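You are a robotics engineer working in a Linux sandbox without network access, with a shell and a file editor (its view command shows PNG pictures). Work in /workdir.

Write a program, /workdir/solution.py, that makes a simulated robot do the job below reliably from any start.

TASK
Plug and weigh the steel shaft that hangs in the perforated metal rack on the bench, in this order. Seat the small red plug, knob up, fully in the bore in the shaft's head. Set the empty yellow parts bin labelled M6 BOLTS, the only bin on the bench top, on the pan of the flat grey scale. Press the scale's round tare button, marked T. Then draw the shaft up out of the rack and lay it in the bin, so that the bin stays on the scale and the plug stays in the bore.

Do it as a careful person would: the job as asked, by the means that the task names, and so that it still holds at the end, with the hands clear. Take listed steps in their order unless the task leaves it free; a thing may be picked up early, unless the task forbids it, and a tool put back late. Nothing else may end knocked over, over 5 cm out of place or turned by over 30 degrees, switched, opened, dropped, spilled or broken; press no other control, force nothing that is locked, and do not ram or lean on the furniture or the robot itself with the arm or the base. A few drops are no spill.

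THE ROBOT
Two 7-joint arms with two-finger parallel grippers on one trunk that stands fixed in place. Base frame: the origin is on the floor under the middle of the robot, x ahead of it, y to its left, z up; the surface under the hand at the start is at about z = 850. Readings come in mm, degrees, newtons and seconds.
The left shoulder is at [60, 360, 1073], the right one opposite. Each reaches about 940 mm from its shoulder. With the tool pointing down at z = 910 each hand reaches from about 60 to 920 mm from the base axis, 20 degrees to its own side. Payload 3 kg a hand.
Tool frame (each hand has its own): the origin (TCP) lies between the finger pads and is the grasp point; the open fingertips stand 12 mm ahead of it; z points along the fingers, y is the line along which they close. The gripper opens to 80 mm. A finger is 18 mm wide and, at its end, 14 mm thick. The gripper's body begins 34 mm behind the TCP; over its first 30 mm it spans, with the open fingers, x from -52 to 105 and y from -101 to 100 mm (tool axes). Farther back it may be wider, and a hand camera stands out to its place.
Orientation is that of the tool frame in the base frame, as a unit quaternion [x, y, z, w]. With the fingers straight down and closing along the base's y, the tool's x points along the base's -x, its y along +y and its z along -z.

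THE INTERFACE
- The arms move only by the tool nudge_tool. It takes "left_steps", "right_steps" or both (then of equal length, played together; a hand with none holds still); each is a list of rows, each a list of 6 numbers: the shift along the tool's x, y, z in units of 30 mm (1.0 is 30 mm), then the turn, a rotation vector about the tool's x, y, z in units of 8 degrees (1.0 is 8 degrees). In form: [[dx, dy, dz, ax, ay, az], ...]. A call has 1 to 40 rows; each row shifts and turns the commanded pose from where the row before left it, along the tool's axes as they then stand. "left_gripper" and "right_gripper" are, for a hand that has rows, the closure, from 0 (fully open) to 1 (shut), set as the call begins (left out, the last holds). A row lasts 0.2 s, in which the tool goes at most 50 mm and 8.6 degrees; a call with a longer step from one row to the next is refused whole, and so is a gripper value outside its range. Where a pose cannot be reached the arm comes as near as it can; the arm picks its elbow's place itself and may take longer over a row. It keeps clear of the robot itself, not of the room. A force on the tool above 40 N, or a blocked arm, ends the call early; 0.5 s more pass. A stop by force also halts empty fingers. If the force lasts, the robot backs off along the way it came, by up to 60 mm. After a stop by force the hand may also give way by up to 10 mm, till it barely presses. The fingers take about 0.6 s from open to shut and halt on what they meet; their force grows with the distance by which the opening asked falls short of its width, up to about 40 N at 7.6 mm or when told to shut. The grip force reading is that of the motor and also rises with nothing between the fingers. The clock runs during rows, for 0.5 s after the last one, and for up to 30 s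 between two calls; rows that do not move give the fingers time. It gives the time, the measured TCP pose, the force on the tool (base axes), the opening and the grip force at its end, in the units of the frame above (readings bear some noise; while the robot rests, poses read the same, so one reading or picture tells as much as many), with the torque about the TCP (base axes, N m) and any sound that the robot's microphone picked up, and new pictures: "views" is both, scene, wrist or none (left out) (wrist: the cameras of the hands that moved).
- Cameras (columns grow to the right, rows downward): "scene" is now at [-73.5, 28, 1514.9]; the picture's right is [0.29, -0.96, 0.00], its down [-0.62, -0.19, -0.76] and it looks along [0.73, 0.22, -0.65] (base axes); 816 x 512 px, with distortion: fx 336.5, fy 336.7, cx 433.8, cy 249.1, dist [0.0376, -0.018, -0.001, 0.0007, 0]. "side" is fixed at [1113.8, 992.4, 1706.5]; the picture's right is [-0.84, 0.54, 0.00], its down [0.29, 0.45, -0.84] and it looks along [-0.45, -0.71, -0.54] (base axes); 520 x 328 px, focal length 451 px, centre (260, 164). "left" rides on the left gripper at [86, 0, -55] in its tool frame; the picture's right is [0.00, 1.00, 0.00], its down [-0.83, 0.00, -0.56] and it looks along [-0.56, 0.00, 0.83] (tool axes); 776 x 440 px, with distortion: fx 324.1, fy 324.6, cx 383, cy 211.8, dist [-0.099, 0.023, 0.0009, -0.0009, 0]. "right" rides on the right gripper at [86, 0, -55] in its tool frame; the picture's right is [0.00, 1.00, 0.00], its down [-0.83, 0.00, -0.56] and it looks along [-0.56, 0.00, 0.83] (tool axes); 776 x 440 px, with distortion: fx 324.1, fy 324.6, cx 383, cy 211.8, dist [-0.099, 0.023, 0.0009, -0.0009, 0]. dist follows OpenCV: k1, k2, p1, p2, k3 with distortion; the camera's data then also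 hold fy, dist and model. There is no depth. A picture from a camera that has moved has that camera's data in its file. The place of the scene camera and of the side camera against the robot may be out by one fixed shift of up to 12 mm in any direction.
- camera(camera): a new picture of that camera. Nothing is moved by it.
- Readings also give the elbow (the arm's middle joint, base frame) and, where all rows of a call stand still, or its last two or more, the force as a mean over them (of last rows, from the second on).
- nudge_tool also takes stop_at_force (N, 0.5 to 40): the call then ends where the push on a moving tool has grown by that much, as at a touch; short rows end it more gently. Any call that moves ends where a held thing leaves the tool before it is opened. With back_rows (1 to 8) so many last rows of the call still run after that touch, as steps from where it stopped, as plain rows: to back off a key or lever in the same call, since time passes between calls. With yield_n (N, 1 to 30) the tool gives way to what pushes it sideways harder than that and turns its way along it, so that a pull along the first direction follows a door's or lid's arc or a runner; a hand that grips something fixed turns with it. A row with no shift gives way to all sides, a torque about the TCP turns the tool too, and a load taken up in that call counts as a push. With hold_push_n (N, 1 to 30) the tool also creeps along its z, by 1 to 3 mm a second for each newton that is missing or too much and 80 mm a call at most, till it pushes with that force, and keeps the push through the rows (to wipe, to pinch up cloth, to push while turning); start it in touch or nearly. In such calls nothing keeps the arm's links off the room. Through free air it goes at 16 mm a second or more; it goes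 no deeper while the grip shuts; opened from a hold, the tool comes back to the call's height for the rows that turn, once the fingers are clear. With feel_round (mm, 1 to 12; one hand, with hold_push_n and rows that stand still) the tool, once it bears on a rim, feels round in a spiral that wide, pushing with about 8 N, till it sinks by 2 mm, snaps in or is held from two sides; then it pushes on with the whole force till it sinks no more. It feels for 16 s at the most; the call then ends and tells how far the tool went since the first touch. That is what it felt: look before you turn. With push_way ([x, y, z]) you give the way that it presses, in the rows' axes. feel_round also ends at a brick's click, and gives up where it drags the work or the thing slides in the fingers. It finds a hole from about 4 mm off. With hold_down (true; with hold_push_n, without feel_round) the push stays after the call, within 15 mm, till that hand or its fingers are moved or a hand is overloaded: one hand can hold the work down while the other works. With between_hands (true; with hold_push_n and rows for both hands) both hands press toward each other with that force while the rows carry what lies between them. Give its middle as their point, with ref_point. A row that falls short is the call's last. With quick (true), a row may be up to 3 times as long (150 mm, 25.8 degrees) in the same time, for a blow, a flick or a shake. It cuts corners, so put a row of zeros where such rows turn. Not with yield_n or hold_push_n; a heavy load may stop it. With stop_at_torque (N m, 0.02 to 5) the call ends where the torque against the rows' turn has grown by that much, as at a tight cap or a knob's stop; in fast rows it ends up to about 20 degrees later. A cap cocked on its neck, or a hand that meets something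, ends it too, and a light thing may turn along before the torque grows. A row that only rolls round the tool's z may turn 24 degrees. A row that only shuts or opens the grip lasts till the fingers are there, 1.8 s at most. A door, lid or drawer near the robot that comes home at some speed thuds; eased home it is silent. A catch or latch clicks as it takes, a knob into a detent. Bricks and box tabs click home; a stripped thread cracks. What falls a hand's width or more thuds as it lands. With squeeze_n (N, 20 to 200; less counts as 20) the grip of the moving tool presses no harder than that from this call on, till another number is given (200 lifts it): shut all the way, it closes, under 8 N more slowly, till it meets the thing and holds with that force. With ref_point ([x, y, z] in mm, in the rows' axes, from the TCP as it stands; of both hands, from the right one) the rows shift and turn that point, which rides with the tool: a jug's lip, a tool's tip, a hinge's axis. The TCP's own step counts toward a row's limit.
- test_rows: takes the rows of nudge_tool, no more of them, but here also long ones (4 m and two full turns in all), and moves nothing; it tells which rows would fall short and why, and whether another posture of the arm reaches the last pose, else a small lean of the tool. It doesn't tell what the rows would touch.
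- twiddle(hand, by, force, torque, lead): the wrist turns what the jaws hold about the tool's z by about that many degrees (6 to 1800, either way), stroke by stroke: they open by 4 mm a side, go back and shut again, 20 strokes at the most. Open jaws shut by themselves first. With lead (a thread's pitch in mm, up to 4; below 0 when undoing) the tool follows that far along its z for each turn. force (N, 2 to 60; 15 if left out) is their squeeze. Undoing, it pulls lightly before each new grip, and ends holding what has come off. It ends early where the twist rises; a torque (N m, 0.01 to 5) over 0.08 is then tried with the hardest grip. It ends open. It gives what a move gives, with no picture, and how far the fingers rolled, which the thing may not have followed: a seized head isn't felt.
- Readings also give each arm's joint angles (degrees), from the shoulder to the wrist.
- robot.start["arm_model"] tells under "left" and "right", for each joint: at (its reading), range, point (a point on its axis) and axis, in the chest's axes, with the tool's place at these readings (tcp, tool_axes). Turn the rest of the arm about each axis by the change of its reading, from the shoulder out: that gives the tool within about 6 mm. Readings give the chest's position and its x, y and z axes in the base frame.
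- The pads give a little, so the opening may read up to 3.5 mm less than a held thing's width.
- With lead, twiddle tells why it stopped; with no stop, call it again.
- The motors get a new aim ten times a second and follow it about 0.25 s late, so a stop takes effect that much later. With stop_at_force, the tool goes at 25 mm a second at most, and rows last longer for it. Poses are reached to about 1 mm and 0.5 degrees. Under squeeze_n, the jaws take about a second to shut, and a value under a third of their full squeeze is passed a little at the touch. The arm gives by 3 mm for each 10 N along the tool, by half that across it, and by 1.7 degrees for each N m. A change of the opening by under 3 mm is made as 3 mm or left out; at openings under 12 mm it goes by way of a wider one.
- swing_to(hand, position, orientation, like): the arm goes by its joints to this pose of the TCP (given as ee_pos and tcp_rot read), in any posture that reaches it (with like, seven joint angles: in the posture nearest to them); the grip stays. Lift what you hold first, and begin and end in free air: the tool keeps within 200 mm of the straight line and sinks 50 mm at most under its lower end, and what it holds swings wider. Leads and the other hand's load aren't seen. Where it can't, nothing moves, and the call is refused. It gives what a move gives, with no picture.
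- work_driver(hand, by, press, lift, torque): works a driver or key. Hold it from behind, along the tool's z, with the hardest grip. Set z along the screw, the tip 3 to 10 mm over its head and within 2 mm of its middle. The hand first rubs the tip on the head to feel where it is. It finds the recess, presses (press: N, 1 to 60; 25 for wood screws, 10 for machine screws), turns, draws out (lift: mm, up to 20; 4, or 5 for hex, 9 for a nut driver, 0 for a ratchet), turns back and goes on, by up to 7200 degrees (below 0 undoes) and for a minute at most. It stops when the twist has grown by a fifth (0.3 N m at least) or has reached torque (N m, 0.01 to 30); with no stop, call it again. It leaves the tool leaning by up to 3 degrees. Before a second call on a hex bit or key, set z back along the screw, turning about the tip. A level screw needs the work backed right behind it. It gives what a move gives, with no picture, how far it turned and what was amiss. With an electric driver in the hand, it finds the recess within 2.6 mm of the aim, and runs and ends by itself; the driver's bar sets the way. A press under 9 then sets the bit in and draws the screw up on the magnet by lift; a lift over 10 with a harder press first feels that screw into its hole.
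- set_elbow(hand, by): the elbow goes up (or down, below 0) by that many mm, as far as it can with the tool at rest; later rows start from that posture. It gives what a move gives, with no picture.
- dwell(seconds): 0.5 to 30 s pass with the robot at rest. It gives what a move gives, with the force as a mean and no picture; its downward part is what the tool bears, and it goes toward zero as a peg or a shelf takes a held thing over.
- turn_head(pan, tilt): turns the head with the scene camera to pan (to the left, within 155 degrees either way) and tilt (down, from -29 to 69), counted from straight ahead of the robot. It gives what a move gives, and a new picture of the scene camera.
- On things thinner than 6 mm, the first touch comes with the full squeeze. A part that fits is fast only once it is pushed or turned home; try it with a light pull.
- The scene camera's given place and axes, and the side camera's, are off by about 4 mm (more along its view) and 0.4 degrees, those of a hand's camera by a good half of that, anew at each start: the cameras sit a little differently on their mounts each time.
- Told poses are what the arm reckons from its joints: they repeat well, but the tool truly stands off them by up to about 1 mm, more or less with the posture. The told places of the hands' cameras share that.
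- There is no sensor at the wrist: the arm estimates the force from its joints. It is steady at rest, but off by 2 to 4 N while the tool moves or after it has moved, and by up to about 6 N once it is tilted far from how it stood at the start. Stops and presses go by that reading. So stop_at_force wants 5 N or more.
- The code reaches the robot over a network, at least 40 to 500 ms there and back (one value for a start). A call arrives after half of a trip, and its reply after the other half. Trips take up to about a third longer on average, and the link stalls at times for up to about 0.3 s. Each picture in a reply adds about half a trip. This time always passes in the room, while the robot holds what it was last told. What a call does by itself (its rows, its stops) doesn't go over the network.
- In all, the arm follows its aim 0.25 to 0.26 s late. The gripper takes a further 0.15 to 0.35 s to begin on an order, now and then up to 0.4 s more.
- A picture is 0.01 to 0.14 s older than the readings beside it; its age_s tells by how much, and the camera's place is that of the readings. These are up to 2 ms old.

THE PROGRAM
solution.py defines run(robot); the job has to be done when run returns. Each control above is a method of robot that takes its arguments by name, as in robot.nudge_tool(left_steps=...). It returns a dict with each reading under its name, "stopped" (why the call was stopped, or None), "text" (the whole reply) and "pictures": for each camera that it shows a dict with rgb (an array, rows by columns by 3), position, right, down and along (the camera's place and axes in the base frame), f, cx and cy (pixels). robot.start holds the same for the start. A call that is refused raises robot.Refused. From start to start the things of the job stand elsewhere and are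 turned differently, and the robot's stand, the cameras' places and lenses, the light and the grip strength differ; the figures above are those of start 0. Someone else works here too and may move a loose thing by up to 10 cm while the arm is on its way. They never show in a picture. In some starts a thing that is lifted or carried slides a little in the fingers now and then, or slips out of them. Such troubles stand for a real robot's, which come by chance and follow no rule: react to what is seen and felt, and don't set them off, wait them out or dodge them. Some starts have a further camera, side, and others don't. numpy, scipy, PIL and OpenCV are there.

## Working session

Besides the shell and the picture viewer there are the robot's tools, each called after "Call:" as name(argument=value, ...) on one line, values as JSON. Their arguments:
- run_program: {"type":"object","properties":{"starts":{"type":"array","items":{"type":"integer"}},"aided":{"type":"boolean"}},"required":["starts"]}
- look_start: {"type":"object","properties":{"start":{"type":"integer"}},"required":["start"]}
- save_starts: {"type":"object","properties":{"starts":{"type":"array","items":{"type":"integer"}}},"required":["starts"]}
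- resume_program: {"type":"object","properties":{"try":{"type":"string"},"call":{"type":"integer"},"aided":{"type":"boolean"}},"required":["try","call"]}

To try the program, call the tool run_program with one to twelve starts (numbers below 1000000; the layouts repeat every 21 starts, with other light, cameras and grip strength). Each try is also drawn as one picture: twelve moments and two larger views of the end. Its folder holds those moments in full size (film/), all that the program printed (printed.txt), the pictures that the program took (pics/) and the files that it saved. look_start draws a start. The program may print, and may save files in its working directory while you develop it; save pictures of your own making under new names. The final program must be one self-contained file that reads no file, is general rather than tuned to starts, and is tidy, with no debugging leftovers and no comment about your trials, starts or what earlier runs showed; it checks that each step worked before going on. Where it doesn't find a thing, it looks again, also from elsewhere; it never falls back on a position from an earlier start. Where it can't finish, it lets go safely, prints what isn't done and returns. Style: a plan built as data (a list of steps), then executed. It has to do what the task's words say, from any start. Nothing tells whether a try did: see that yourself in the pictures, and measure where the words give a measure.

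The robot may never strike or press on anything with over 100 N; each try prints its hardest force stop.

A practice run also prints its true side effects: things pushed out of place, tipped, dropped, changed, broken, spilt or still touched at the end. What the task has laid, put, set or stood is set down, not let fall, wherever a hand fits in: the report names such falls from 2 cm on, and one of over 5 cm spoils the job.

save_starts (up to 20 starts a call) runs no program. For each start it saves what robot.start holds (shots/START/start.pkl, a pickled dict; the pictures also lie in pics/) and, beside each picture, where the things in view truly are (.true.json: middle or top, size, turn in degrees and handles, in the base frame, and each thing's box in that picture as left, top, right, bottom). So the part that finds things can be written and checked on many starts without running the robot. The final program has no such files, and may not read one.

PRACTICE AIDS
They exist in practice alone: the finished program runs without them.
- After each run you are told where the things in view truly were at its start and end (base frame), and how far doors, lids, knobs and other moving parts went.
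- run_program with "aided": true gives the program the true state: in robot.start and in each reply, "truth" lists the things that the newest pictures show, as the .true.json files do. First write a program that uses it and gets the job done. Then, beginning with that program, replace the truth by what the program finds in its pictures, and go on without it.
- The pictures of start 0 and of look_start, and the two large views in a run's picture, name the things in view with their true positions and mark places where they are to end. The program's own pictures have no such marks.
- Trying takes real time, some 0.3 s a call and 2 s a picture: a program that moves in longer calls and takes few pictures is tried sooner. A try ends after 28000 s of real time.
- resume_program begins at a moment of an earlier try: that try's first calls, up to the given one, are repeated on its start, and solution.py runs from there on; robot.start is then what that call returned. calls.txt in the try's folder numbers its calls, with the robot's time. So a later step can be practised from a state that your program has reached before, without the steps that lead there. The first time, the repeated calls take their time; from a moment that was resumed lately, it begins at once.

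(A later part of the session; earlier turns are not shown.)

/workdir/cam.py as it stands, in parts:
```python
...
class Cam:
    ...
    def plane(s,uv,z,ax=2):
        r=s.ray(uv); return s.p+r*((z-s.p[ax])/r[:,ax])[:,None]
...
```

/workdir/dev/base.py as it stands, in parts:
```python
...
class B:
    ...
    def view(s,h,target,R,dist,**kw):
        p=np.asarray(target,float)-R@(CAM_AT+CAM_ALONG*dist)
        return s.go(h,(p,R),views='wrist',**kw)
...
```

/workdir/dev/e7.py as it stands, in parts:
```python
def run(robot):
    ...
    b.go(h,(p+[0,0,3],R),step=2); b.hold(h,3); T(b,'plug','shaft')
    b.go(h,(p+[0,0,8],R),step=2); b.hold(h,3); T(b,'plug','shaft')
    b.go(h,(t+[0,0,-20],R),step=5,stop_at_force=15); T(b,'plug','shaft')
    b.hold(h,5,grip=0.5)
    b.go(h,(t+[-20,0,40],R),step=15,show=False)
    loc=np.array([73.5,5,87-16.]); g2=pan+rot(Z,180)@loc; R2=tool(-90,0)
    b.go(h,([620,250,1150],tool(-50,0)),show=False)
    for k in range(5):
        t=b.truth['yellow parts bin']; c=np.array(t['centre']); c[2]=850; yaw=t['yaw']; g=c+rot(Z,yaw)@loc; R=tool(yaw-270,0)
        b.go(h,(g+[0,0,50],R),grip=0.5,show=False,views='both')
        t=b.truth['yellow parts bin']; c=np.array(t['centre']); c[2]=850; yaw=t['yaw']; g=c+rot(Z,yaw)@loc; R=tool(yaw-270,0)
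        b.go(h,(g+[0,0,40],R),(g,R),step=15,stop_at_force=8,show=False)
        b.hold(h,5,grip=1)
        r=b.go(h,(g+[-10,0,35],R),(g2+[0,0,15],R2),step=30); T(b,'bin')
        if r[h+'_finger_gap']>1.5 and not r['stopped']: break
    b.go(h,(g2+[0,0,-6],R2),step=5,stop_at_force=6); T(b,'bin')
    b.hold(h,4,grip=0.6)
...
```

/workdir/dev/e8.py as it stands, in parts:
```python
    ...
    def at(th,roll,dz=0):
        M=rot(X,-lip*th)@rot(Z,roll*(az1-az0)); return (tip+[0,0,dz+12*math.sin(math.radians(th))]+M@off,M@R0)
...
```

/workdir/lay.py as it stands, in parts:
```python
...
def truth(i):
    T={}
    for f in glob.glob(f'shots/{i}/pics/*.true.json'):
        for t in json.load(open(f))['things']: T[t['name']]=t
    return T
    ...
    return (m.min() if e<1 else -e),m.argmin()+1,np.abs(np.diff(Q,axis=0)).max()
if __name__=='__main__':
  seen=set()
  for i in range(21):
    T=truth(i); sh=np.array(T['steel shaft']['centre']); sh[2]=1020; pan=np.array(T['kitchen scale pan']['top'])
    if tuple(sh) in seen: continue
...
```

View /workdir/v/m.png

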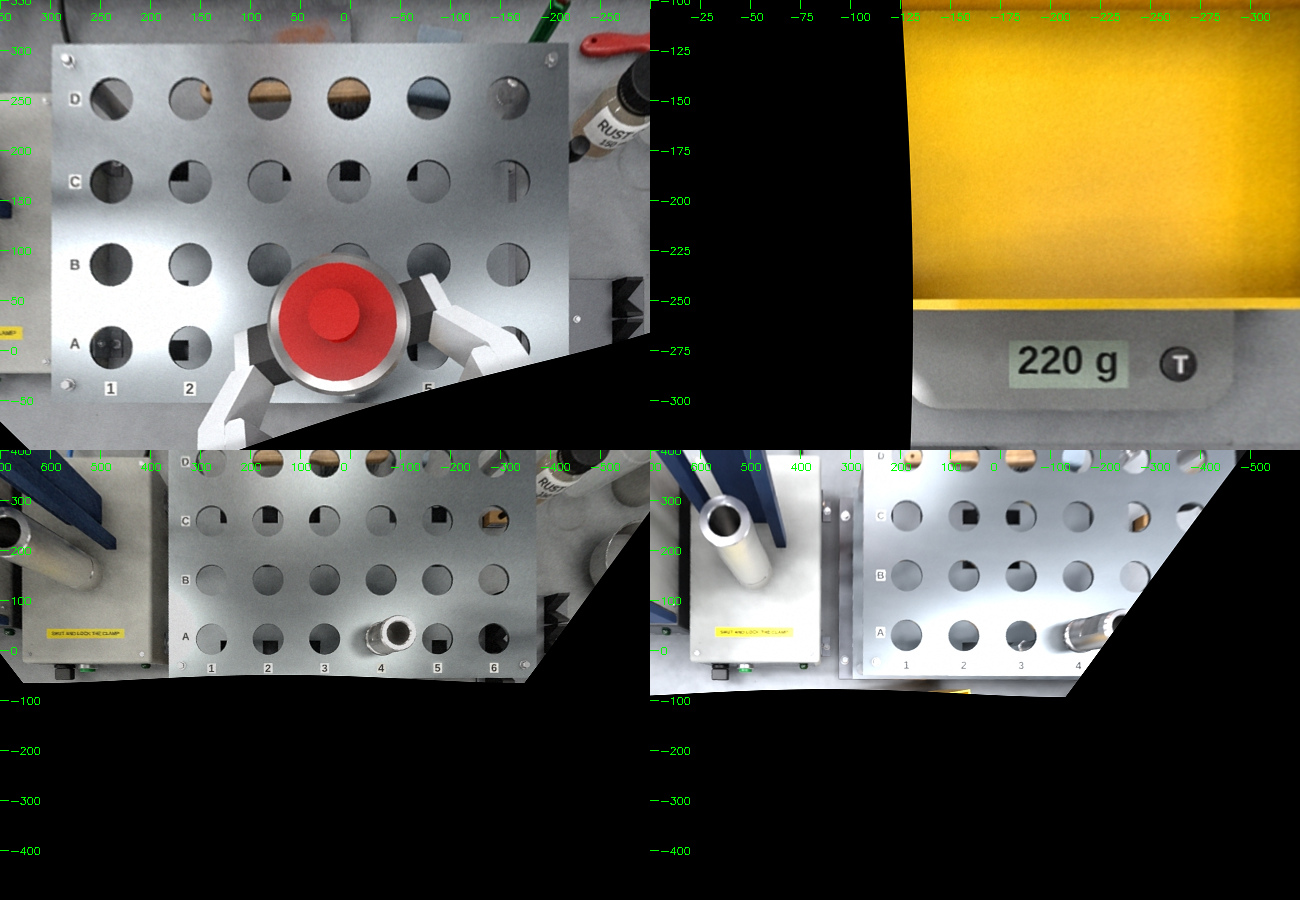

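View /workdir/v/m2.png

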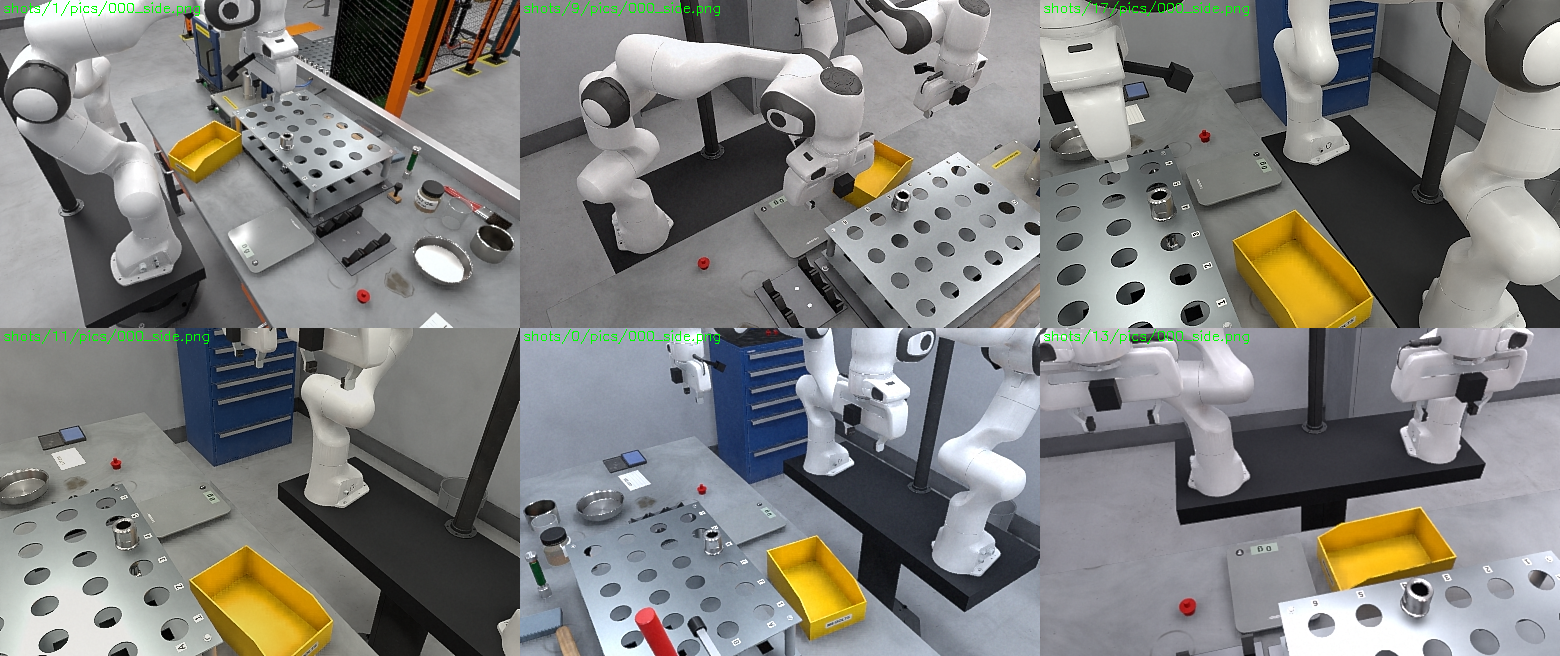

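```bash
mkdir -p /workdir/src; cd /workdir; cat > src/1_head.py <<'E'
"""Plug a steel shaft, tare a bin on the scale and lay the shaft in that bin.

All lengths are in mm and all angles in degrees, in the robot's base frame.
"""
import itertools
import math
from collections import namedtuple

import cv2
import numpy as np
from scipy.optimize import least_squares
from scipy.spatial.transform import Rotation

# ---------------------------------------------------------------- dimensions

BENCH = 850.0                   # height of the bench top
STRIP = 275.0                   # depth of the free bench in front of the rack

RACK_TOP = BENCH + 140
RACK_HALF = np.array([180.0, 260.0])
RACK_HOLES = np.array([[83.3 * (i - 1.5), 80.0 * (j - 2.5), 0.0]
                       for i in range(4) for j in range(6)])
HOLE_RADIUS = 22.0

HEAD_TOP = RACK_TOP + 48        # top of the hanging shaft
HEAD_RADIUS = 22.0
BORE_RADIUS = 14.0
SHAFT_LENGTH = 180.0
TIP_RADIUS = 12.0

# Sections of the plug from its foot up: (from, to, lower radius, upper radius).
STEM, FLANGE, KNOB = (0, 16, 12.5, 13.5), (16, 19, 17, 17), (19, 34, 6, 6)
PLUG_LYING = 74.5               # lean of a plug that rests on stem and flange

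BIN_LONG, BIN_WIDE, BIN_HIGH = 243.0, 150.0, 87.0
LIP_HIGH, LIP_LONG, WALL = 57.0, 52.0, 3.0

PAN_TOP = BENCH + 18
SCALE_HALF = np.array([110.0, 85.0])
DISPLAY_HALF = np.array([12.0, 30.0])
# In the scale's frame: origin in the middle of the pan, x away from the display.
SCALE_MIDDLE = np.array([-18.0, 0.0, 0.0])
DISPLAY_AT = np.array([-104.0, 0.0, 0.0])
BUTTON_AT = np.array([-104.0, -55.0, 3.0])
BUTTON_RADIUS = 9.0

CAMERA_AT = np.array([86.0, 0.0, -55.0])        # in the tool frame
CAMERA_ALONG = np.array([-0.56, 0.0, 0.83])
OPENING = 80.0
SIDE = {"left": 1, "right": -1}

# ------------------------------------------------------------------ geometry

X, Y, Z = np.eye(3)


class Pose(namedtuple("Pose", "at axes")):
    """A position and a rotation matrix."""

    def place(self, local):
        return self.at + np.asarray(local, float) @ self.axes.T

    def local(self, points):
        return (np.asarray(points, float) - self.at) @ self.axes

    def shifted(self, by):
        return Pose(self.at + by, self.axes)

    def then(self, inner):
        """The pose of something that stands at `inner` in this frame."""
        return Pose(self.place(inner.at), self.axes @ inner.axes)

    def inverse(self):
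        return Pose(-self.at @ self.axes, self.axes.T)

    @property
    def yaw(self):
        return heading(self.axes[:, 0])


def turn(axis, angle):
    return cv2.Rodrigues(np.asarray(axis, float) * math.radians(angle))[0]


def turn_between(first, second):
    """Rotation vector, in degrees and in the first frame, that leads to the second."""
    return Rotation.from_matrix(first.T @ second).as_rotvec(degrees=True)


def heading(vector):
    return math.degrees(math.atan2(vector[1], vector[0]))


def wrap(angle):
    return (angle + 180) % 360 - 180


def length(vector):
    return float(np.linalg.norm(vector))


def level(x, y, z, yaw=0.0):
    return Pose(np.array([x, y, z], float), turn(Z, yaw))


def pointing(azimuth, tilt, spin=0):
    """Tool axes with the fingers leaning from straight down toward an azimuth.

    With spin 0 the camera is on the low side of the hand, with 180 on top."""
    return turn(Z, azimuth) @ turn(Y, 180 - tilt) @ turn(Z, spin)


def looking_at(point, axes, distance):
    """The tool pose at which the hand's camera has a point in the middle of its view."""
    return Pose(point - axes @ (CAMERA_AT + CAMERA_ALONG * distance), axes)


def between(first, second, step, swing):
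    """Evenly spaced poses after the first one, up to the second."""
    spin = turn_between(first.axes, second.axes)
    count = max(1, math.ceil(length(second.at - first.at) / step), math.ceil(length(spin) / swing))
    return [Pose(first.at + (second.at - first.at) * k / count, first.axes @ turn(spin, k / count))
            for k in range(1, count + 1)]


def along(way, step, swing):
    """The poses of a way, with others put in so that no step is too long."""
    return way[:1] + [pose for first, second in zip(way, way[1:])
                      for pose in between(first, second, step, swing)]


def round_solid(low, high, low_radius, high_radius):
    angles = np.linspace(0, 2 * math.pi, 32, endpoint=False)
    ring = np.c_[np.cos(angles), np.sin(angles), np.zeros(32)]
    return np.r_[ring * low_radius + Z * low, ring * high_radius + Z * high]


PLUG_SOLIDS = [round_solid(*section) for section in (FLANGE, KNOB, STEM)]
# The bin's frame: origin in the middle of its underside, x toward the low lip.
BIN_SOLID = np.array([[x, side * BIN_WIDE / 2, z] for side in (-1, 1) for x, z in (
    (-BIN_LONG / 2, 0), (-BIN_LONG / 2, BIN_HIGH), (BIN_LONG / 2 - LIP_LONG, BIN_HIGH),
    (BIN_LONG / 2, LIP_HIGH), (BIN_LONG / 2, 0))])


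E
cat > src/2_vision.py <<'E'
# -------------------------------------------------------------------- vision

Blob = namedtuple("Blob", "middle area rim")
Fit = namedtuple("Fit", "pose share")


class Picture:
    """A white-balanced picture with the camera that took it."""

    def __init__(self, data):
        rgb = np.asarray(data["rgb"], np.float32)
        sample = rgb[::4, ::4].reshape(-1, 3) + 1
        bright = sample.max(1)
        grey = sample[(sample.min(1) > 0.7 * bright) & (bright > 50) & (bright < 240)]
        cast = np.median(grey / grey[:, 1:2], axis=0) if len(grey) > 200 else np.ones(3)
        self.rgb = (rgb / cast).astype(np.float32)
        self.size = np.array(rgb.shape[1::-1])
        u, _, vt = np.linalg.svd(np.array([data["right"], data["down"], data["along"]], float).T)
        self.pose = Pose(np.array(data["position"], float), u @ vt)
        self.f = data["f"]
        self.lens = np.array([[self.f, 0, data["cx"]], [0, data.get("fy", self.f), data["cy"]], [0, 0, 1]])
        self.dist = np.array(data.get("dist", np.zeros(5)), float)
        self.field = length(self.flat([[0, 0]])) * 1.15

    def flat(self, pixels):
        """Pixels as points on the undistorted image plane at unit distance."""
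        pixels = np.asarray(pixels, float).reshape(-1, 1, 2)
        return cv2.undistortPointsIter(pixels, self.lens, self.dist, None, None, (3, 30, 1e-9))[:, 0]

    def project(self, points):
        local = self.pose.local(points)
        return local[..., :2] / np.maximum(local[..., 2:], 1.0)

    def pixels(self, points):
        x, y = np.moveaxis(self.project(points), -1, 0)
        k1, k2, p1, p2, k3 = self.dist
        square = x * x + y * y
        stretch = 1 + square * (k1 + square * (k2 + square * k3))
        bent = np.stack([x * stretch + 2 * p1 * x * y + p2 * (square + 2 * x * x),
                         y * stretch + 2 * p2 * x * y + p1 * (square + 2 * y * y)], -1)
        return np.where(square[..., None] < self.field ** 2, bent * np.diag(self.lens)[:2] + self.lens[:2, 2], -99)

    def shows(self, points):
        pixels = self.pixels(points)
        return ((pixels > 3) & (pixels < self.size - 4)).all(-1)

    def on_level(self, pixels, z):
        """Where the rays through these pixels meet a level plane."""
        flat = self.flat(pixels)
        rays = np.c_[flat, np.ones(len(flat))] @ self.pose.axes.T
        return self.pose.at + rays * ((z - self.pose.at[2]) / np.minimum(rays[:, 2:], -1e-3))

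    def grain(self, point):
        """The width of a pixel at a point."""
        return max(self.pose.local(point)[2], 1.0) / self.f

    def from_above(self, frame, half, cell):
        """The plane of a frame as a map: its colours, and the point of each cell."""
        x, y = np.meshgrid(*(np.arange(-round(h / cell), round(h / cell) + 1) * cell for h in half), indexing="ij")
        points = frame.place(np.stack([x, y, 0 * x], -1))
        blur = 0.5 * cell / self.grain(frame.at)
        source = cv2.GaussianBlur(self.rgb, (0, 0), blur) if blur > 0.6 else self.rgb
        where = self.pixels(points).astype(np.float32)
        return cv2.remap(source, where[..., 0], where[..., 1], cv2.INTER_LINEAR, borderMode=cv2.BORDER_REPLICATE), points

    def blobs(self, mask, least):
        """The patches of a mask, largest first, each with its rim away from the picture's border."""
        found = []
        fine = cv2.resize(mask.astype(np.uint8), None, fx=2, fy=2, interpolation=cv2.INTER_NEAREST)
        for contour in cv2.findContours(fine, cv2.RETR_EXTERNAL, cv2.CHAIN_APPROX_NONE)[0]:
            moments = cv2.moments(contour)
            if moments["m00"] >= 4 * least:
                rim = contour[::max(1, len(contour) // 240), 0] / 2 - 0.25
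                middle = np.array([moments["m10"], moments["m01"]]) / moments["m00"] / 2 - 0.25
                found.append(Blob(middle, moments["m00"] / 4, rim[((rim > 1) & (rim < self.size - 2)).all(1)]))
        return sorted((blob for blob in found if len(blob.rim) > 7), key=lambda blob: -blob.area)

    def red_blobs(self):
        r, g, b = cv2.split(cv2.GaussianBlur(self.rgb, (0, 0), 0.6))
        return self.blobs((r - g > 0.34 * (r + g) + 6) & (g - b < 0.17 * r), 15)

    def yellow_blobs(self):
        r, g, b = cv2.split(cv2.GaussianBlur(self.rgb, (0, 0), 0.6))
        mask = (g - b > 0.3 * (g + b) + 6) & (g > 0.55 * r) & (g < 1.05 * r)
        return self.blobs(cv2.morphologyEx(mask.astype(np.uint8), cv2.MORPH_OPEN, np.ones((3, 3))), 400)

    def outside(self, flat, solids):
        """How many pixels each image point lies outside the outline of some convex solids."""
        distances = []
        for solid in solids:
            corners = self.project(solid)
            hull = corners[cv2.convexHull(corners.astype(np.float32), returnPoints=False)[:, 0]]
            edges = np.roll(hull, -1, 0) - hull
            normals = edges[:, ::-1] * [1, -1] / (np.linalg.norm(edges, axis=1, keepdims=True) + 1e-12)
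            distances.append((flat @ normals.T - (hull * normals).sum(1)).max(1))
        return np.min(distances, 0) * self.f

    def fit(self, rim, solids, posed, guess, doubt):
        """Move solids till their outline follows a rim, of which a part may be an occluder's edge.

        `posed` makes a pose of the unknowns, which start at `guess` and may be off by `doubt`."""
        flat, doubt = self.flat(rim), np.asarray(doubt, float)

        def errors(change):
            pose = posed(*(guess + change * doubt))
            return self.outside(flat, [pose.place(solid) for solid in solids])

        def costs(change, slack):
            off = errors(change)
            soft = np.where(off > 0, 2 * slack, slack)
            return np.r_[np.sign(off) * soft * np.sqrt(np.log1p((off / soft) ** 2)), 2 * change]

        change = np.zeros(len(doubt))
        for slack in (10.0, 3.0, 1.0):
            change = least_squares(costs, change, args=(slack,), method="lm", max_nfev=120, xtol=1e-3, ftol=1e-3).x
        return Fit(posed(*(guess + change * doubt)), float(np.mean(np.exp(-(errors(change) / 2) ** 2))))


def ring_edges(image, radius):
    """For each cell of a map, how well the edges around it follow a circle (radius in cells)."""
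    shade = np.log(image.mean(2) + 20)
    slope = cv2.Sobel(shade, cv2.CV_32F, 1, 0) + 1j * cv2.Sobel(shade, cv2.CV_32F, 0, 1)
    edges = slope ** 2 / (abs(slope) ** 2 + 0.06)
    y, x = np.mgrid[-math.ceil(radius) - 2:math.ceil(radius) + 3, -math.ceil(radius) - 2:math.ceil(radius) + 3]
    weight = np.exp(-(np.hypot(x, y) - radius) ** 2 / 1.5)
    ring = weight * np.exp(2j * np.arctan2(y, x)) / weight.sum()
    return (cv2.filter2D(np.float32(edges.real), -1, np.float32(ring.real))
            + cv2.filter2D(np.float32(edges.imag), -1, np.float32(ring.imag)))


def ring_mean(image, inner, outer):
    """For each cell of a map, the mean of the cells between two distances from it."""
    reach = math.ceil(outer)
    radius = np.hypot(*np.mgrid[-reach:reach + 1, -reach:reach + 1])
    ring = np.float32((radius >= inner) & (radius <= outer))
    return cv2.filter2D(image, -1, ring / ring.sum())


def find_rack(picture):
    """The rack's top plate, by its lattice of round holes; x leads away from the robot."""
    cell = 3.0
    image, points = picture.from_above(level(800, 0, RACK_TOP), (600, 900), cell)
    rings = cv2.GaussianBlur(ring_edges(image, HOLE_RADIUS / cell) * picture.shows(points), (0, 0), 0.8)
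    rings = np.float32(np.minimum(rings, 0.3))
    best = Fit(None, 0.0)
    for yaw in np.arange(-45, 45, 1.0):
        offsets = np.round((RACK_HOLES @ turn(Z, yaw).T)[:, :2] / cell).astype(int)
        score = sum(np.roll(rings, -offset, (0, 1)) for offset in offsets) / len(offsets)
        if score.max() > best.share:
            best = Fit(level(*points.reshape(-1, 3)[score.argmax()], yaw), float(score.max()))
    return best if best.share > 0.12 else None


def likely_heads(picture, rack):
    """The places above the rack's holes, those first that look most like a bore in a bright head."""
    cell = 2.0
    image, points = picture.from_above(rack.shifted(Z * (HEAD_TOP - RACK_TOP)), RACK_HALF, cell)
    shade = np.log(image.mean(2) + 20)
    contrast = ring_mean(shade, 15 / cell, 21 / cell) - ring_mean(shade, 0, 10 / cell)
    score = contrast * np.maximum(ring_edges(image, BORE_RADIUS / cell) + ring_edges(image, HEAD_RADIUS / cell), 0.02)
    places = rack.place(RACK_HOLES + Z * (HEAD_TOP - RACK_TOP))
    return sorted(places, key=lambda place: -score[np.linalg.norm(points - place, axis=-1) < 10].max())


def find_bore(picture, near, within):
    """The middle of the black bore in the shaft's head, from a close view."""
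    shade = cv2.GaussianBlur(picture.rgb.max(2), (0, 0), 0.8)
    best = Fit(None, 0.7)
    for share in (0.2, 0.3, 0.45):
        for blob in picture.blobs(shade < share * np.median(shade), 300):
            rim = picture.on_level(blob.rim, HEAD_TOP - 1)[:, :2]
            if length(rim.mean(0) - near[:2]) > within:
                continue
            circle = least_squares(lambda c: np.linalg.norm(rim - c[:2], axis=1) - c[2],
                                   np.r_[rim.mean(0), BORE_RADIUS], loss="cauchy", f_scale=0.4)
            roundness = float(np.mean(np.exp(-(circle.fun / 0.6) ** 2)))
            if abs(circle.x[2] - BORE_RADIUS) < 1.6 and roundness > best.share:
                best = Fit(np.r_[circle.x[:2], HEAD_TOP], roundness)
    return best.pose


def find_scale(picture, area, half):
    """The scale, by its pale green display and the dark button beside it."""
    cell = float(np.clip(0.7 * picture.grain(area.at), 1.0, 2.0))
    image, points = picture.from_above(level(*area.at[:2], PAN_TOP, area.yaw), half, cell)
    r, g, b = cv2.split(image)
    green = np.clip((2 * g - r - b) / (r + g + b + 30), -0.03, 0.1) * (image.min(2) > 0.7 * image.max(2))
    shade = np.log(image.mean(2) + 20)
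    dark = ring_mean(shade, 11 / cell, 15 / cell) - ring_mean(shade, 0, BUTTON_RADIUS / cell)
    dark *= picture.shows(points)
    x, y = np.mgrid[-round(45 / cell):round(45 / cell) + 1, -round(45 / cell):round(45 / cell) + 1] * cell
    best, found = 0.0, None
    for yaw in range(-60, 61, 4):
        depth = (DISPLAY_HALF - abs(np.stack([x, y], -1) @ turn(Z, yaw)[:2, :2])).min(-1)
        inner, outer = np.float32(depth > 0), np.float32((depth < -1) & (depth > -7))
        panel = cv2.filter2D(np.float32(green), -1, inner / inner.sum() - outer / outer.sum())
        offset = np.round((turn(Z, yaw) @ (BUTTON_AT - DISPLAY_AT))[:2] / cell).astype(int)
        score = np.maximum(panel, 0) * np.clip(np.roll(dark, -offset, (0, 1)), 0, 0.8)
        if score.max() > best:
            best, found = score.max(), (np.unravel_index(score.argmax(), score.shape), yaw)
    if best < 0.004:
        return None
    axes = area.axes @ turn(Z, found[1])
    return Fit(Pose(points[found[0]] - axes @ DISPLAY_AT, axes), float(best))


def find_bin(picture, floor):
    """The bin standing anywhere in the picture; `floor` gives the height of what lies under a point."""
    fits = []
    for blob in picture.yellow_blobs()[:3]:
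        middle = picture.on_level(blob.middle, BENCH + BIN_HIGH / 2)[0]
        if not 0.3 < blob.area * picture.grain(middle) ** 2 / (BIN_LONG * BIN_WIDE) < 2.5:
            continue
        fits += [picture.fit(blob.rim, [BIN_SOLID], level, [*middle[:2], floor(middle), yaw], [60, 60, 3, 60])
                 for yaw in range(0, 360, 45)]
    best = max(fits, key=lambda fit: fit.share, default=None)
    return best if best and best.share > 0.6 else None


def standing_plug(x, y, z):
    return level(x, y, z)


def lying_plug(x, y, z, yaw):
    """A plug on its side on a surface, with the middle of its flange over x, y and the knob toward yaw."""
    axes = turn(Z, yaw) @ turn(Y, PLUG_LYING)
    middle = np.array([x, y, z + FLANGE[2] * math.sin(math.radians(PLUG_LYING))])
    return Pose(middle - axes[:, 2] * FLANGE[0], axes)


def fit_plug(picture, blob, floor):
    """The pose of the plug that a close view shows standing or lying on a surface."""
    x, y, _ = picture.on_level(blob.middle, floor + 15)[0]
    fits = [picture.fit(blob.rim, PLUG_SOLIDS, standing_plug, [x, y, floor], [10, 10, 0.3])]
    if fits[0].share < 0.85:
        fits += [picture.fit(blob.rim, PLUG_SOLIDS, lying_plug, [x, y, floor, yaw], [10, 10, 0.3, 60])
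                 for yaw in range(0, 360, 60)]
    return max(fits, key=lambda fit: fit.share)


E
cat > tv.py <<'E'
import json,pickle,glob,time,sys
exec(open('src/1_head.py').read()+open('src/2_vision.py').read())
np.set_printoptions(precision=1,suppress=True,linewidth=200)
def load(f):
    d=json.load(open(f+'.json')); d['rgb']=cv2.imread(f+'.png')[...,::-1]; return Picture(d)
def truth(i):
    T={}
    for f in glob.glob(f'shots/{i}/pics/*.true.json'):
        for t in json.load(open(f))['things']: T[t['name']]=t
    return T
if __name__=='__main__':
  for i in range(int(sys.argv[1]),int(sys.argv[2])):
    T=truth(i); sh=np.array(T['steel shaft']['centre']); P=load(f'shots/{i}/pics/000_scene')
    t=time.time(); r=find_rack(P); t1=time.time()
    s=f'{i} '
    if r:
        s+=f'rack {(r.pose.at-sh)[:2]-[125,40]} {r.pose.yaw:.0f} {r.share:.2f} '
        h=likely_heads(P,r.pose); s+=f'head#{[length((x-sh)[:2])<40 for x in h].index(True)} '
        sc=find_scale(P,r.pose.shifted(r.pose.axes@[-RACK_HALF[0]-STRIP/2,0,0]),(STRIP/2+20,800))
        s+=f"scale {(sc.pose.at-T['kitchen scale pan']['top'])[:2]} {sc.pose.yaw:.0f} {sc.share:.3f} " if sc else 'no scale '
    t2=time.time()
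    b=find_bin(P,lambda p:BENCH); tb=T['yellow parts bin']
    s+=f"bin {(b.pose.at-tb['centre'])[:2]} {wrap(b.pose.yaw+90-tb['yaw']):.0f} {b.share:.2f} " if b else 'no bin '
    print(s,'t %.1f %.1f %.1f'%(t1-t,t2-t1,time.time()-t2))
E
python tv.py 0 40
```

```text
0 rack [7. 6.] -1 0.28 head#0 scale [-3.2 -2.3] -1 0.008 bin [0.2 6.8] 1 0.96  t 0.3 0.3 0.1
1 rack [ 8. -8.] 0 0.29 head#0 scale [ -1.8 -12.5] 0 0.008 bin [-4.  -2.2] -0 0.80  t 0.3 0.5 0.1Traceback (most recent call last):
  File "/workdir/tv.py", line 18, in <module>
    h=likely_heads(P,r.pose); s+=f'head#{[length((x-sh)[:2])<40 for x in h].index(True)} '
                                         ~~~~~~~~~~~~~~~~~~~~~~~~~~~~~~~~~~~~~~~~^^^^^^
ValueError: True is not in list
```

```bash
cd /workdir; sed -i 's/for x in h\].index(True)/for x in h+[sh]].index(True)/' tv.py; python tv.py 0 40
```

```text
0 rack [7. 6.] -1 0.28 head#0 scale [-3.2 -2.3] -1 0.008 bin [0.2 6.8] 1 0.96  t 0.2 0.3 0.1
1 rack [ 8. -8.] 0 0.29 head#0 scale [ -1.8 -12.5] 0 0.008 bin [-4.  -2.2] -0 0.80  t 0.2 0.4 0.1
2 rack [43. 16.] 0 0.28 head#24 scale [19.3  5.8] 0 0.011 bin [16.9 12. ] 1 0.83  t 0.2 0.4 0.2
3 rack [29.  8.] 1 0.28 head#0 scale [18.2  6.3] 1 0.013 bin [21.2  7.8] -0 0.94  t 0.2 0.4 0.1
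4 rack [30.  0.] 0 0.26 head#0 scale [11.  -9.2] 0 0.011 bin [10.6 -1.1] 0 0.85  t 0.2 0.4 0.1
5 rack [0. 1.] 0 0.29 head#0 scale [2.1 1. ] 0 0.009 bin [4.5 3.3] 0 0.92  t 0.3 0.5 0.1
6 rack [25.  9.] 0 0.28 head#0 scale [13.2  5. ] 0 0.009 bin [12.5  7. ] 0 0.85  t 0.3 0.4 0.1
7 rack [0. 9.] 1 0.27 head#0 scale [-0.8 -3.2] -3 0.006 bin [0.5 6.5] 1 0.82  t 0.2 0.3 0.1
8 rack [22.  8.] 1 0.29 head#0 scale [12.1 -2. ] -3 0.007 bin [11.8  8. ] -0 0.95  t 0.2 0.4 0.1
9 rack [23. 10.] 0 0.29 head#0 scale [7.7 3.1] 0 0.009 bin [5.3 9.4] 0 0.91  t 0.3 0.7 0.1
10 rack [21.  4.] -1 0.28 head#0 scale [12.2  8.7] 3 0.008 bin [21.8  8.1] -0 0.94  t 0.2 0.4 0.1
11 rack [ 27. -16.] 0 0.29 head#0 scale [13.4 -9.8] 0 0.010 bin [19.6 -7.9] -1 0.96  t 0.2 0.3 0.3
12 rack [6. 6.] 1 0.29 head#0 scale [0.9 4. ] 1 0.006 bin [7.6 8.5] -1 0.90  t 0.2 0.3 0.1
13 rack [ 6. -5.] 1 0.30 head#0 scale [ 3.4 -6.1] 1 0.012 bin [ 4.9 -6.1] 1 0.91  t 0.2 0.5 0.1
14 rack [36.  4.] 0 0.28 head#0 scale [20.4  0.6] 0 0.007 bin [19.5  2.6] 0 0.82  t 0.2 0.4 0.2
15 rack [-1.  7.] 0 0.29 head#0 scale [-4.4  4.9] 0 0.007 bin [2.  5.3] -0 0.89  t 0.2 0.5 0.1
16 rack [12.  5.] 1 0.30 head#0 scale [-14.7 -48.7] -31 0.009 bin [4.4 4.5] 1 0.85  t 0.2 0.5 0.1
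17 rack [11.  3.] 0 0.30 head#0 scale [10.6 -0.1] 0 0.010 bin [6.7 5.9] 1 0.91  t 0.2 0.6 0.1
18 rack [-9.  2.] 1 0.28 head#0 scale [-4.8  8.3] 1 0.013 bin [3.7 8.3] -0 0.90  t 0.2 0.6 0.1
19 rack [0. 1.] 0 0.29 head#0 scale [0.5 1.8] 0 0.013 bin [4.3 4.2] -0 0.89  t 0.2 0.6 0.1
20 rack [25. 13.] 0 0.30 head#0 scale [15.8  9.7] 0 0.011 bin [13.8 12.8] 0 0.90  t 0.3 0.4 0.2
21 rack [10. 24.] 0 0.28 head#0 scale [ 3.  14.6] 0 0.011 bin [ 1.4 20.2] 1 0.95  t 0.2 0.4 0.2
22 rack [ 5. -8.] 1 0.29 head#0 scale [  4.2 -11.8] 1 0.011 bin [  5.3 -10.1] 0 0.75  t 0.2 0.5 0.1
23 rack [10.  7.] 0 0.28 head#0 scale [2.  5.2] 0 0.015 bin [4.5 9.4] 1 0.85  t 0.2 0.4 0.1
24 rack [2. 5.] 1 0.28 head#0 scale [0.9 1.6] 1 0.009 bin [4.1 2.4] -0 0.92  t 0.2 0.4 0.1
25 rack [ 3. 12.] 0 0.28 head#0 scale [-3.   8.9] 0 0.008 bin [-3.6  9.6] 0 0.78  t 0.2 0.3 0.1
26 rack [  3. -11.] 1 0.30 head#0 scale [ -0.9 -15.5] 1 0.013 bin [  0.3 -14.1] 0 0.91  t 0.2 0.7 0.1
27 rack [31. -3.] 0 0.29 head#0 scale [13.3 -9.9] 0 0.010 bin [ 7.4 -4.2] 1 0.83  t 0.2 0.4 0.1
28 rack [ 0. -3.] 1 0.28 head#0 scale [-2.  -5.4] 1 0.006 bin [ 5.2 -2.4] 0 0.80  t 0.3 0.4 0.1
29 rack [13. -4.] 1 0.27 head#0 scale [-17.6 -50.5] -35 0.007 bin [ 7.1 -3.5] -1 0.93  t 0.3 0.4 0.1
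30 rack [11.  4.] 1 0.29 head#0 scale [ 3.1 -2.2] 1 0.016 bin [0.5 2.2] 0 0.92  t 0.3 0.6 0.1
31 rack [18. 16.] 0 0.28 head#0 scale [ 3.5 10.5] 0 0.009 bin [ 1.5 16.9] -1 0.93  t 0.2 0.4 0.1
32 rack [ 36. -10.] 0 0.28 head#0 scale [17.4 -6.6] 0 0.010 bin [17.3 -2.1] -1 0.96  t 0.2 0.3 0.3
33 rack [24. -3.] 0 0.29 head#0 scale [ 7.2 -7.1] 0 0.007 bin [13.2  1.4] -0 0.87  t 0.2 0.3 0.1
34 rack [ 0. -2.] 1 0.25 head#0 scale [-2.1 -2.8] 1 0.015 bin [-1.3 -1.9] 1 0.92  t 0.2 0.4 0.1
35 rack [3. 4.] 0 0.29 head#0 scale [-2.  -6.3] -4 0.008 bin [-3.2  2.7] 0 0.87  t 0.2 0.4 0.1
36 rack [20. -5.] 0 0.29 head#0 scale [10.7 -6. ] 0 0.009 bin [13.1 -0.4] -0 0.94  t 0.2 0.6 0.1
37 rack [  9. -10.] 1 0.29 head#0 scale [ 3.7 -7.1] 1 0.009 bin [ 4.  -6.1] 1 0.87  t 0.3 0.5 0.3
38 rack [14.  9.] 0 0.29 head#0 scale [8.6 2.1] 0 0.009 bin [6.2 7.3] 1 0.89  t 0.3 0.5 0.1
39 rack [27. 17.] 0 0.26 head#0 scale [ 8.7 -0.2] 0 0.012 bin [4.1 6.5] 1 0.91  t 0.3 0.5 0.1
```

```bash
cd /workdir; python - <<'E'
s=open('src/2_vision.py').read()
a=s.index('def ring_mean'); b=s.index('def find_rack')
s=s[:a]+'''def darker_than_round(image, inner, outer):
    """For each cell of a map, how much darker a disc is there than the ring round it, on every side."""
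    shade = np.log(image.mean(2) + 20)
    y, x = np.mgrid[-math.ceil(outer):math.ceil(outer) + 1, -math.ceil(outer):math.ceil(outer) + 1]
    radius = np.hypot(x, y)
    ring = (radius > (inner + outer) / 2) & (radius <= outer)
    patches = [radius <= inner] + [ring & (side > radius / 2) for side in (x, -x, y, -y)]
    disc, *sides = (cv2.filter2D(shade, -1, np.float32(patch / patch.sum())) for patch in patches)
    return np.min(sides, 0) - disc


'''+s[b:]
s=s.replace('''    shade = np.log(image.mean(2) + 20)
    contrast = ring_mean(shade, 15 / cell, 21 / cell) - ring_mean(shade, 0, 10 / cell)
    score = contrast * np.maximum(ring_edges(image, BORE_RADIUS / cell) + ring_edges(image, HEAD_RADIUS / cell), 0.02)
''','''    rings = ring_edges(image, BORE_RADIUS / cell) + ring_edges(image, HEAD_RADIUS / cell)
    score = darker_than_round(image, 10 / cell, HEAD_RADIUS / cell) * np.maximum(rings, 0.02)
''')
a=s.index('def find_scale'); b=s.index('def find_bin')
s=s[:a]+'''def greenness(image):
    r, g, b = cv2.split(image)
    return np.float32(np.clip((2 * g - r - b) / (r + g + b + 30), -0.03, 0.1) * (image.min(2) > 0.7 * image.max(2)))


def find_scale(picture, area, half):
    """The scale, by its pale green display and the dark button beside it, in a part of the bench."""
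    cell = float(np.clip(0.7 * picture.grain(area.at), 1.0, 2.0))
    image, points = picture.from_above(level(*area.at[:2], PAN_TOP + 1, area.yaw), half, cell)
    green = greenness(image)
    dark = darker_than_round(image, BUTTON_RADIUS / cell, 15 / cell) * picture.shows(points)
    grid = np.stack(np.mgrid[-round(45 / cell):round(45 / cell) + 1, -round(45 / cell):round(45 / cell) + 1], -1) * cell
    best, display, button = 0.002, None, None
    for yaw in range(-60, 61, 3):
        depth = (DISPLAY_HALF - abs(grid @ turn(Z, yaw)[:2, :2])).min(-1)
        inner, outer = np.float32(depth > 0), np.float32((depth < -1) & (depth > -7))
        panel = cv2.filter2D(green, -1, inner / inner.sum() - outer / outer.sum())
        offset = turn(Z, yaw) @ (BUTTON_AT - DISPLAY_AT)
        score = np.maximum(panel, 0) * np.roll(dark, -np.round(offset[:2] / cell).astype(int), (0, 1))
        if score.max() > best:
            best, spot = score.max(), points.reshape(-1, 3)[score.argmax()]
            display, button = (points.reshape(-1, 3)[(sign * (np.linalg.norm(points - near, axis=-1) < 7)).argmax()]
                               for sign, near in ((panel, spot), (dark, spot + area.axes @ offset)))
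    if display is None:
        return None
    axes = turn(Z, heading(display - button) - 90)
    return Pose(np.r_[(button - axes @ BUTTON_AT)[:2], PAN_TOP], axes)


def text_width(picture, scale):
    """How wide the writing on the scale's display is; None if the display is out of sight."""
    image, points = picture.from_above(Pose(scale.place(DISPLAY_AT), scale.axes), DISPLAY_HALF - 3, 0.5)
    shade = cv2.GaussianBlur(image.mean(2), (0, 0), 1.0)
    inked = np.flatnonzero((shade < 0.68 * np.percentile(shade, 70)).sum(0) > 3)
    return (inked[-1] - inked[0]) * 0.5 if len(inked) and picture.shows(points).all() else None


'''+s[b:]
open('src/2_vision.py','w').write(s)
t=open('tv.py').read()
t=t.replace("{(sc.pose.at-T['kitchen scale pan']['top'])[:2]} {sc.pose.yaw:.0f} {sc.share:.3f}","{(sc.at-T['kitchen scale pan']['top'])[:2]} {sc.yaw:.0f} {text_width(P,sc)}")
open('tv.py','w').write(t)
E
python tv.py 0 40 | sed -E 's/rack [^h]*//; s/bin.*//' | paste - - 
```

```text
0 head#0 scale [-3.2 -2.6] -1 28.5 	1 head#0 scale [ -1.8 -11.6] 0 29.5 
2 head#24 scale [19.3  4.7] 0 30.0 	3 head#0 scale [18.1  3.7] -1 29.5 
4 head#0 scale [ 9.4 -8.8] 0 20.0 	5 head#0 scale [0.7 4. ] 1 29.0 
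6 head#0 scale [13.2  4.7] 0 29.0 	7 head#0 scale [-4.6  0.7] -1 None 
8 head#0 scale [9.  4.8] 1 27.5 	9 head#0 scale [7.7 3.3] 0 29.0 
10 head#0 scale [14.   1.8] -1 28.0 	11 head#0 scale [ 13.3 -13.4] -2 29.5 
12 head#0 scale [0.8 1.5] -1 28.0 	13 head#0 scale [ 2.1 -6.6] 1 29.0 
14 head#0 scale [20.4  0.3] 0 29.0 	15 head#0 scale [-4.5  2.6] -1 28.5 
16 head#0 scale [3.9 2.6] -0 28.5 	17 head#0 scale [9.4 1.1] 0 29.5 
18 head#0 scale [-4.8  8.3] 1 28.5 	19 head#0 scale [-0.7  1.7] 0 29.5 
20 head#0 scale [14.3 12. ] 2 28.5 	21 head#0 scale [ 1.5 14.9] 0 29.0 
22 head#0 scale [  4.2 -13.4] -0 28.5 	23 head#0 scale [0.4 5.8] 0 30.0 
24 head#0 scale [ 0.9 -2. ] -1 28.0 	25 head#0 scale [-4.8  8.6] 0 None 
26 head#0 scale [ -0.9 -16.7] -0 29.5 	27 head#0 scale [11.6 -9.6] 0 29.5 
28 head#0 scale [-2.  -7.8] -1 None 	29 head#0 scale [ 1.5 -7.3] -1 27.5 
30 head#0 scale [ 3.1 -1.6] 1 29.5 	31 head#0 scale [ 2.  11.1] 0 29.5 
32 head#0 scale [ 17.3 -10.1] -2 30.0 	33 head#0 scale [ 7.2 -6.6] 0 28.0 
34 head#0 scale [-2.1 -2.5] 1 29.5 	35 head#0 scale [-5.   0.3] 0 29.0 
36 head#0 scale [10.7 -4.8] 0 29.0 	37 head#0 scale [  5.3 -10.1] -1 29.5 
38 head#0 scale [7.2 2.1] 0 29.5 	39 head#0 scale [ 8.7 -0.8] 0 30.0 
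```

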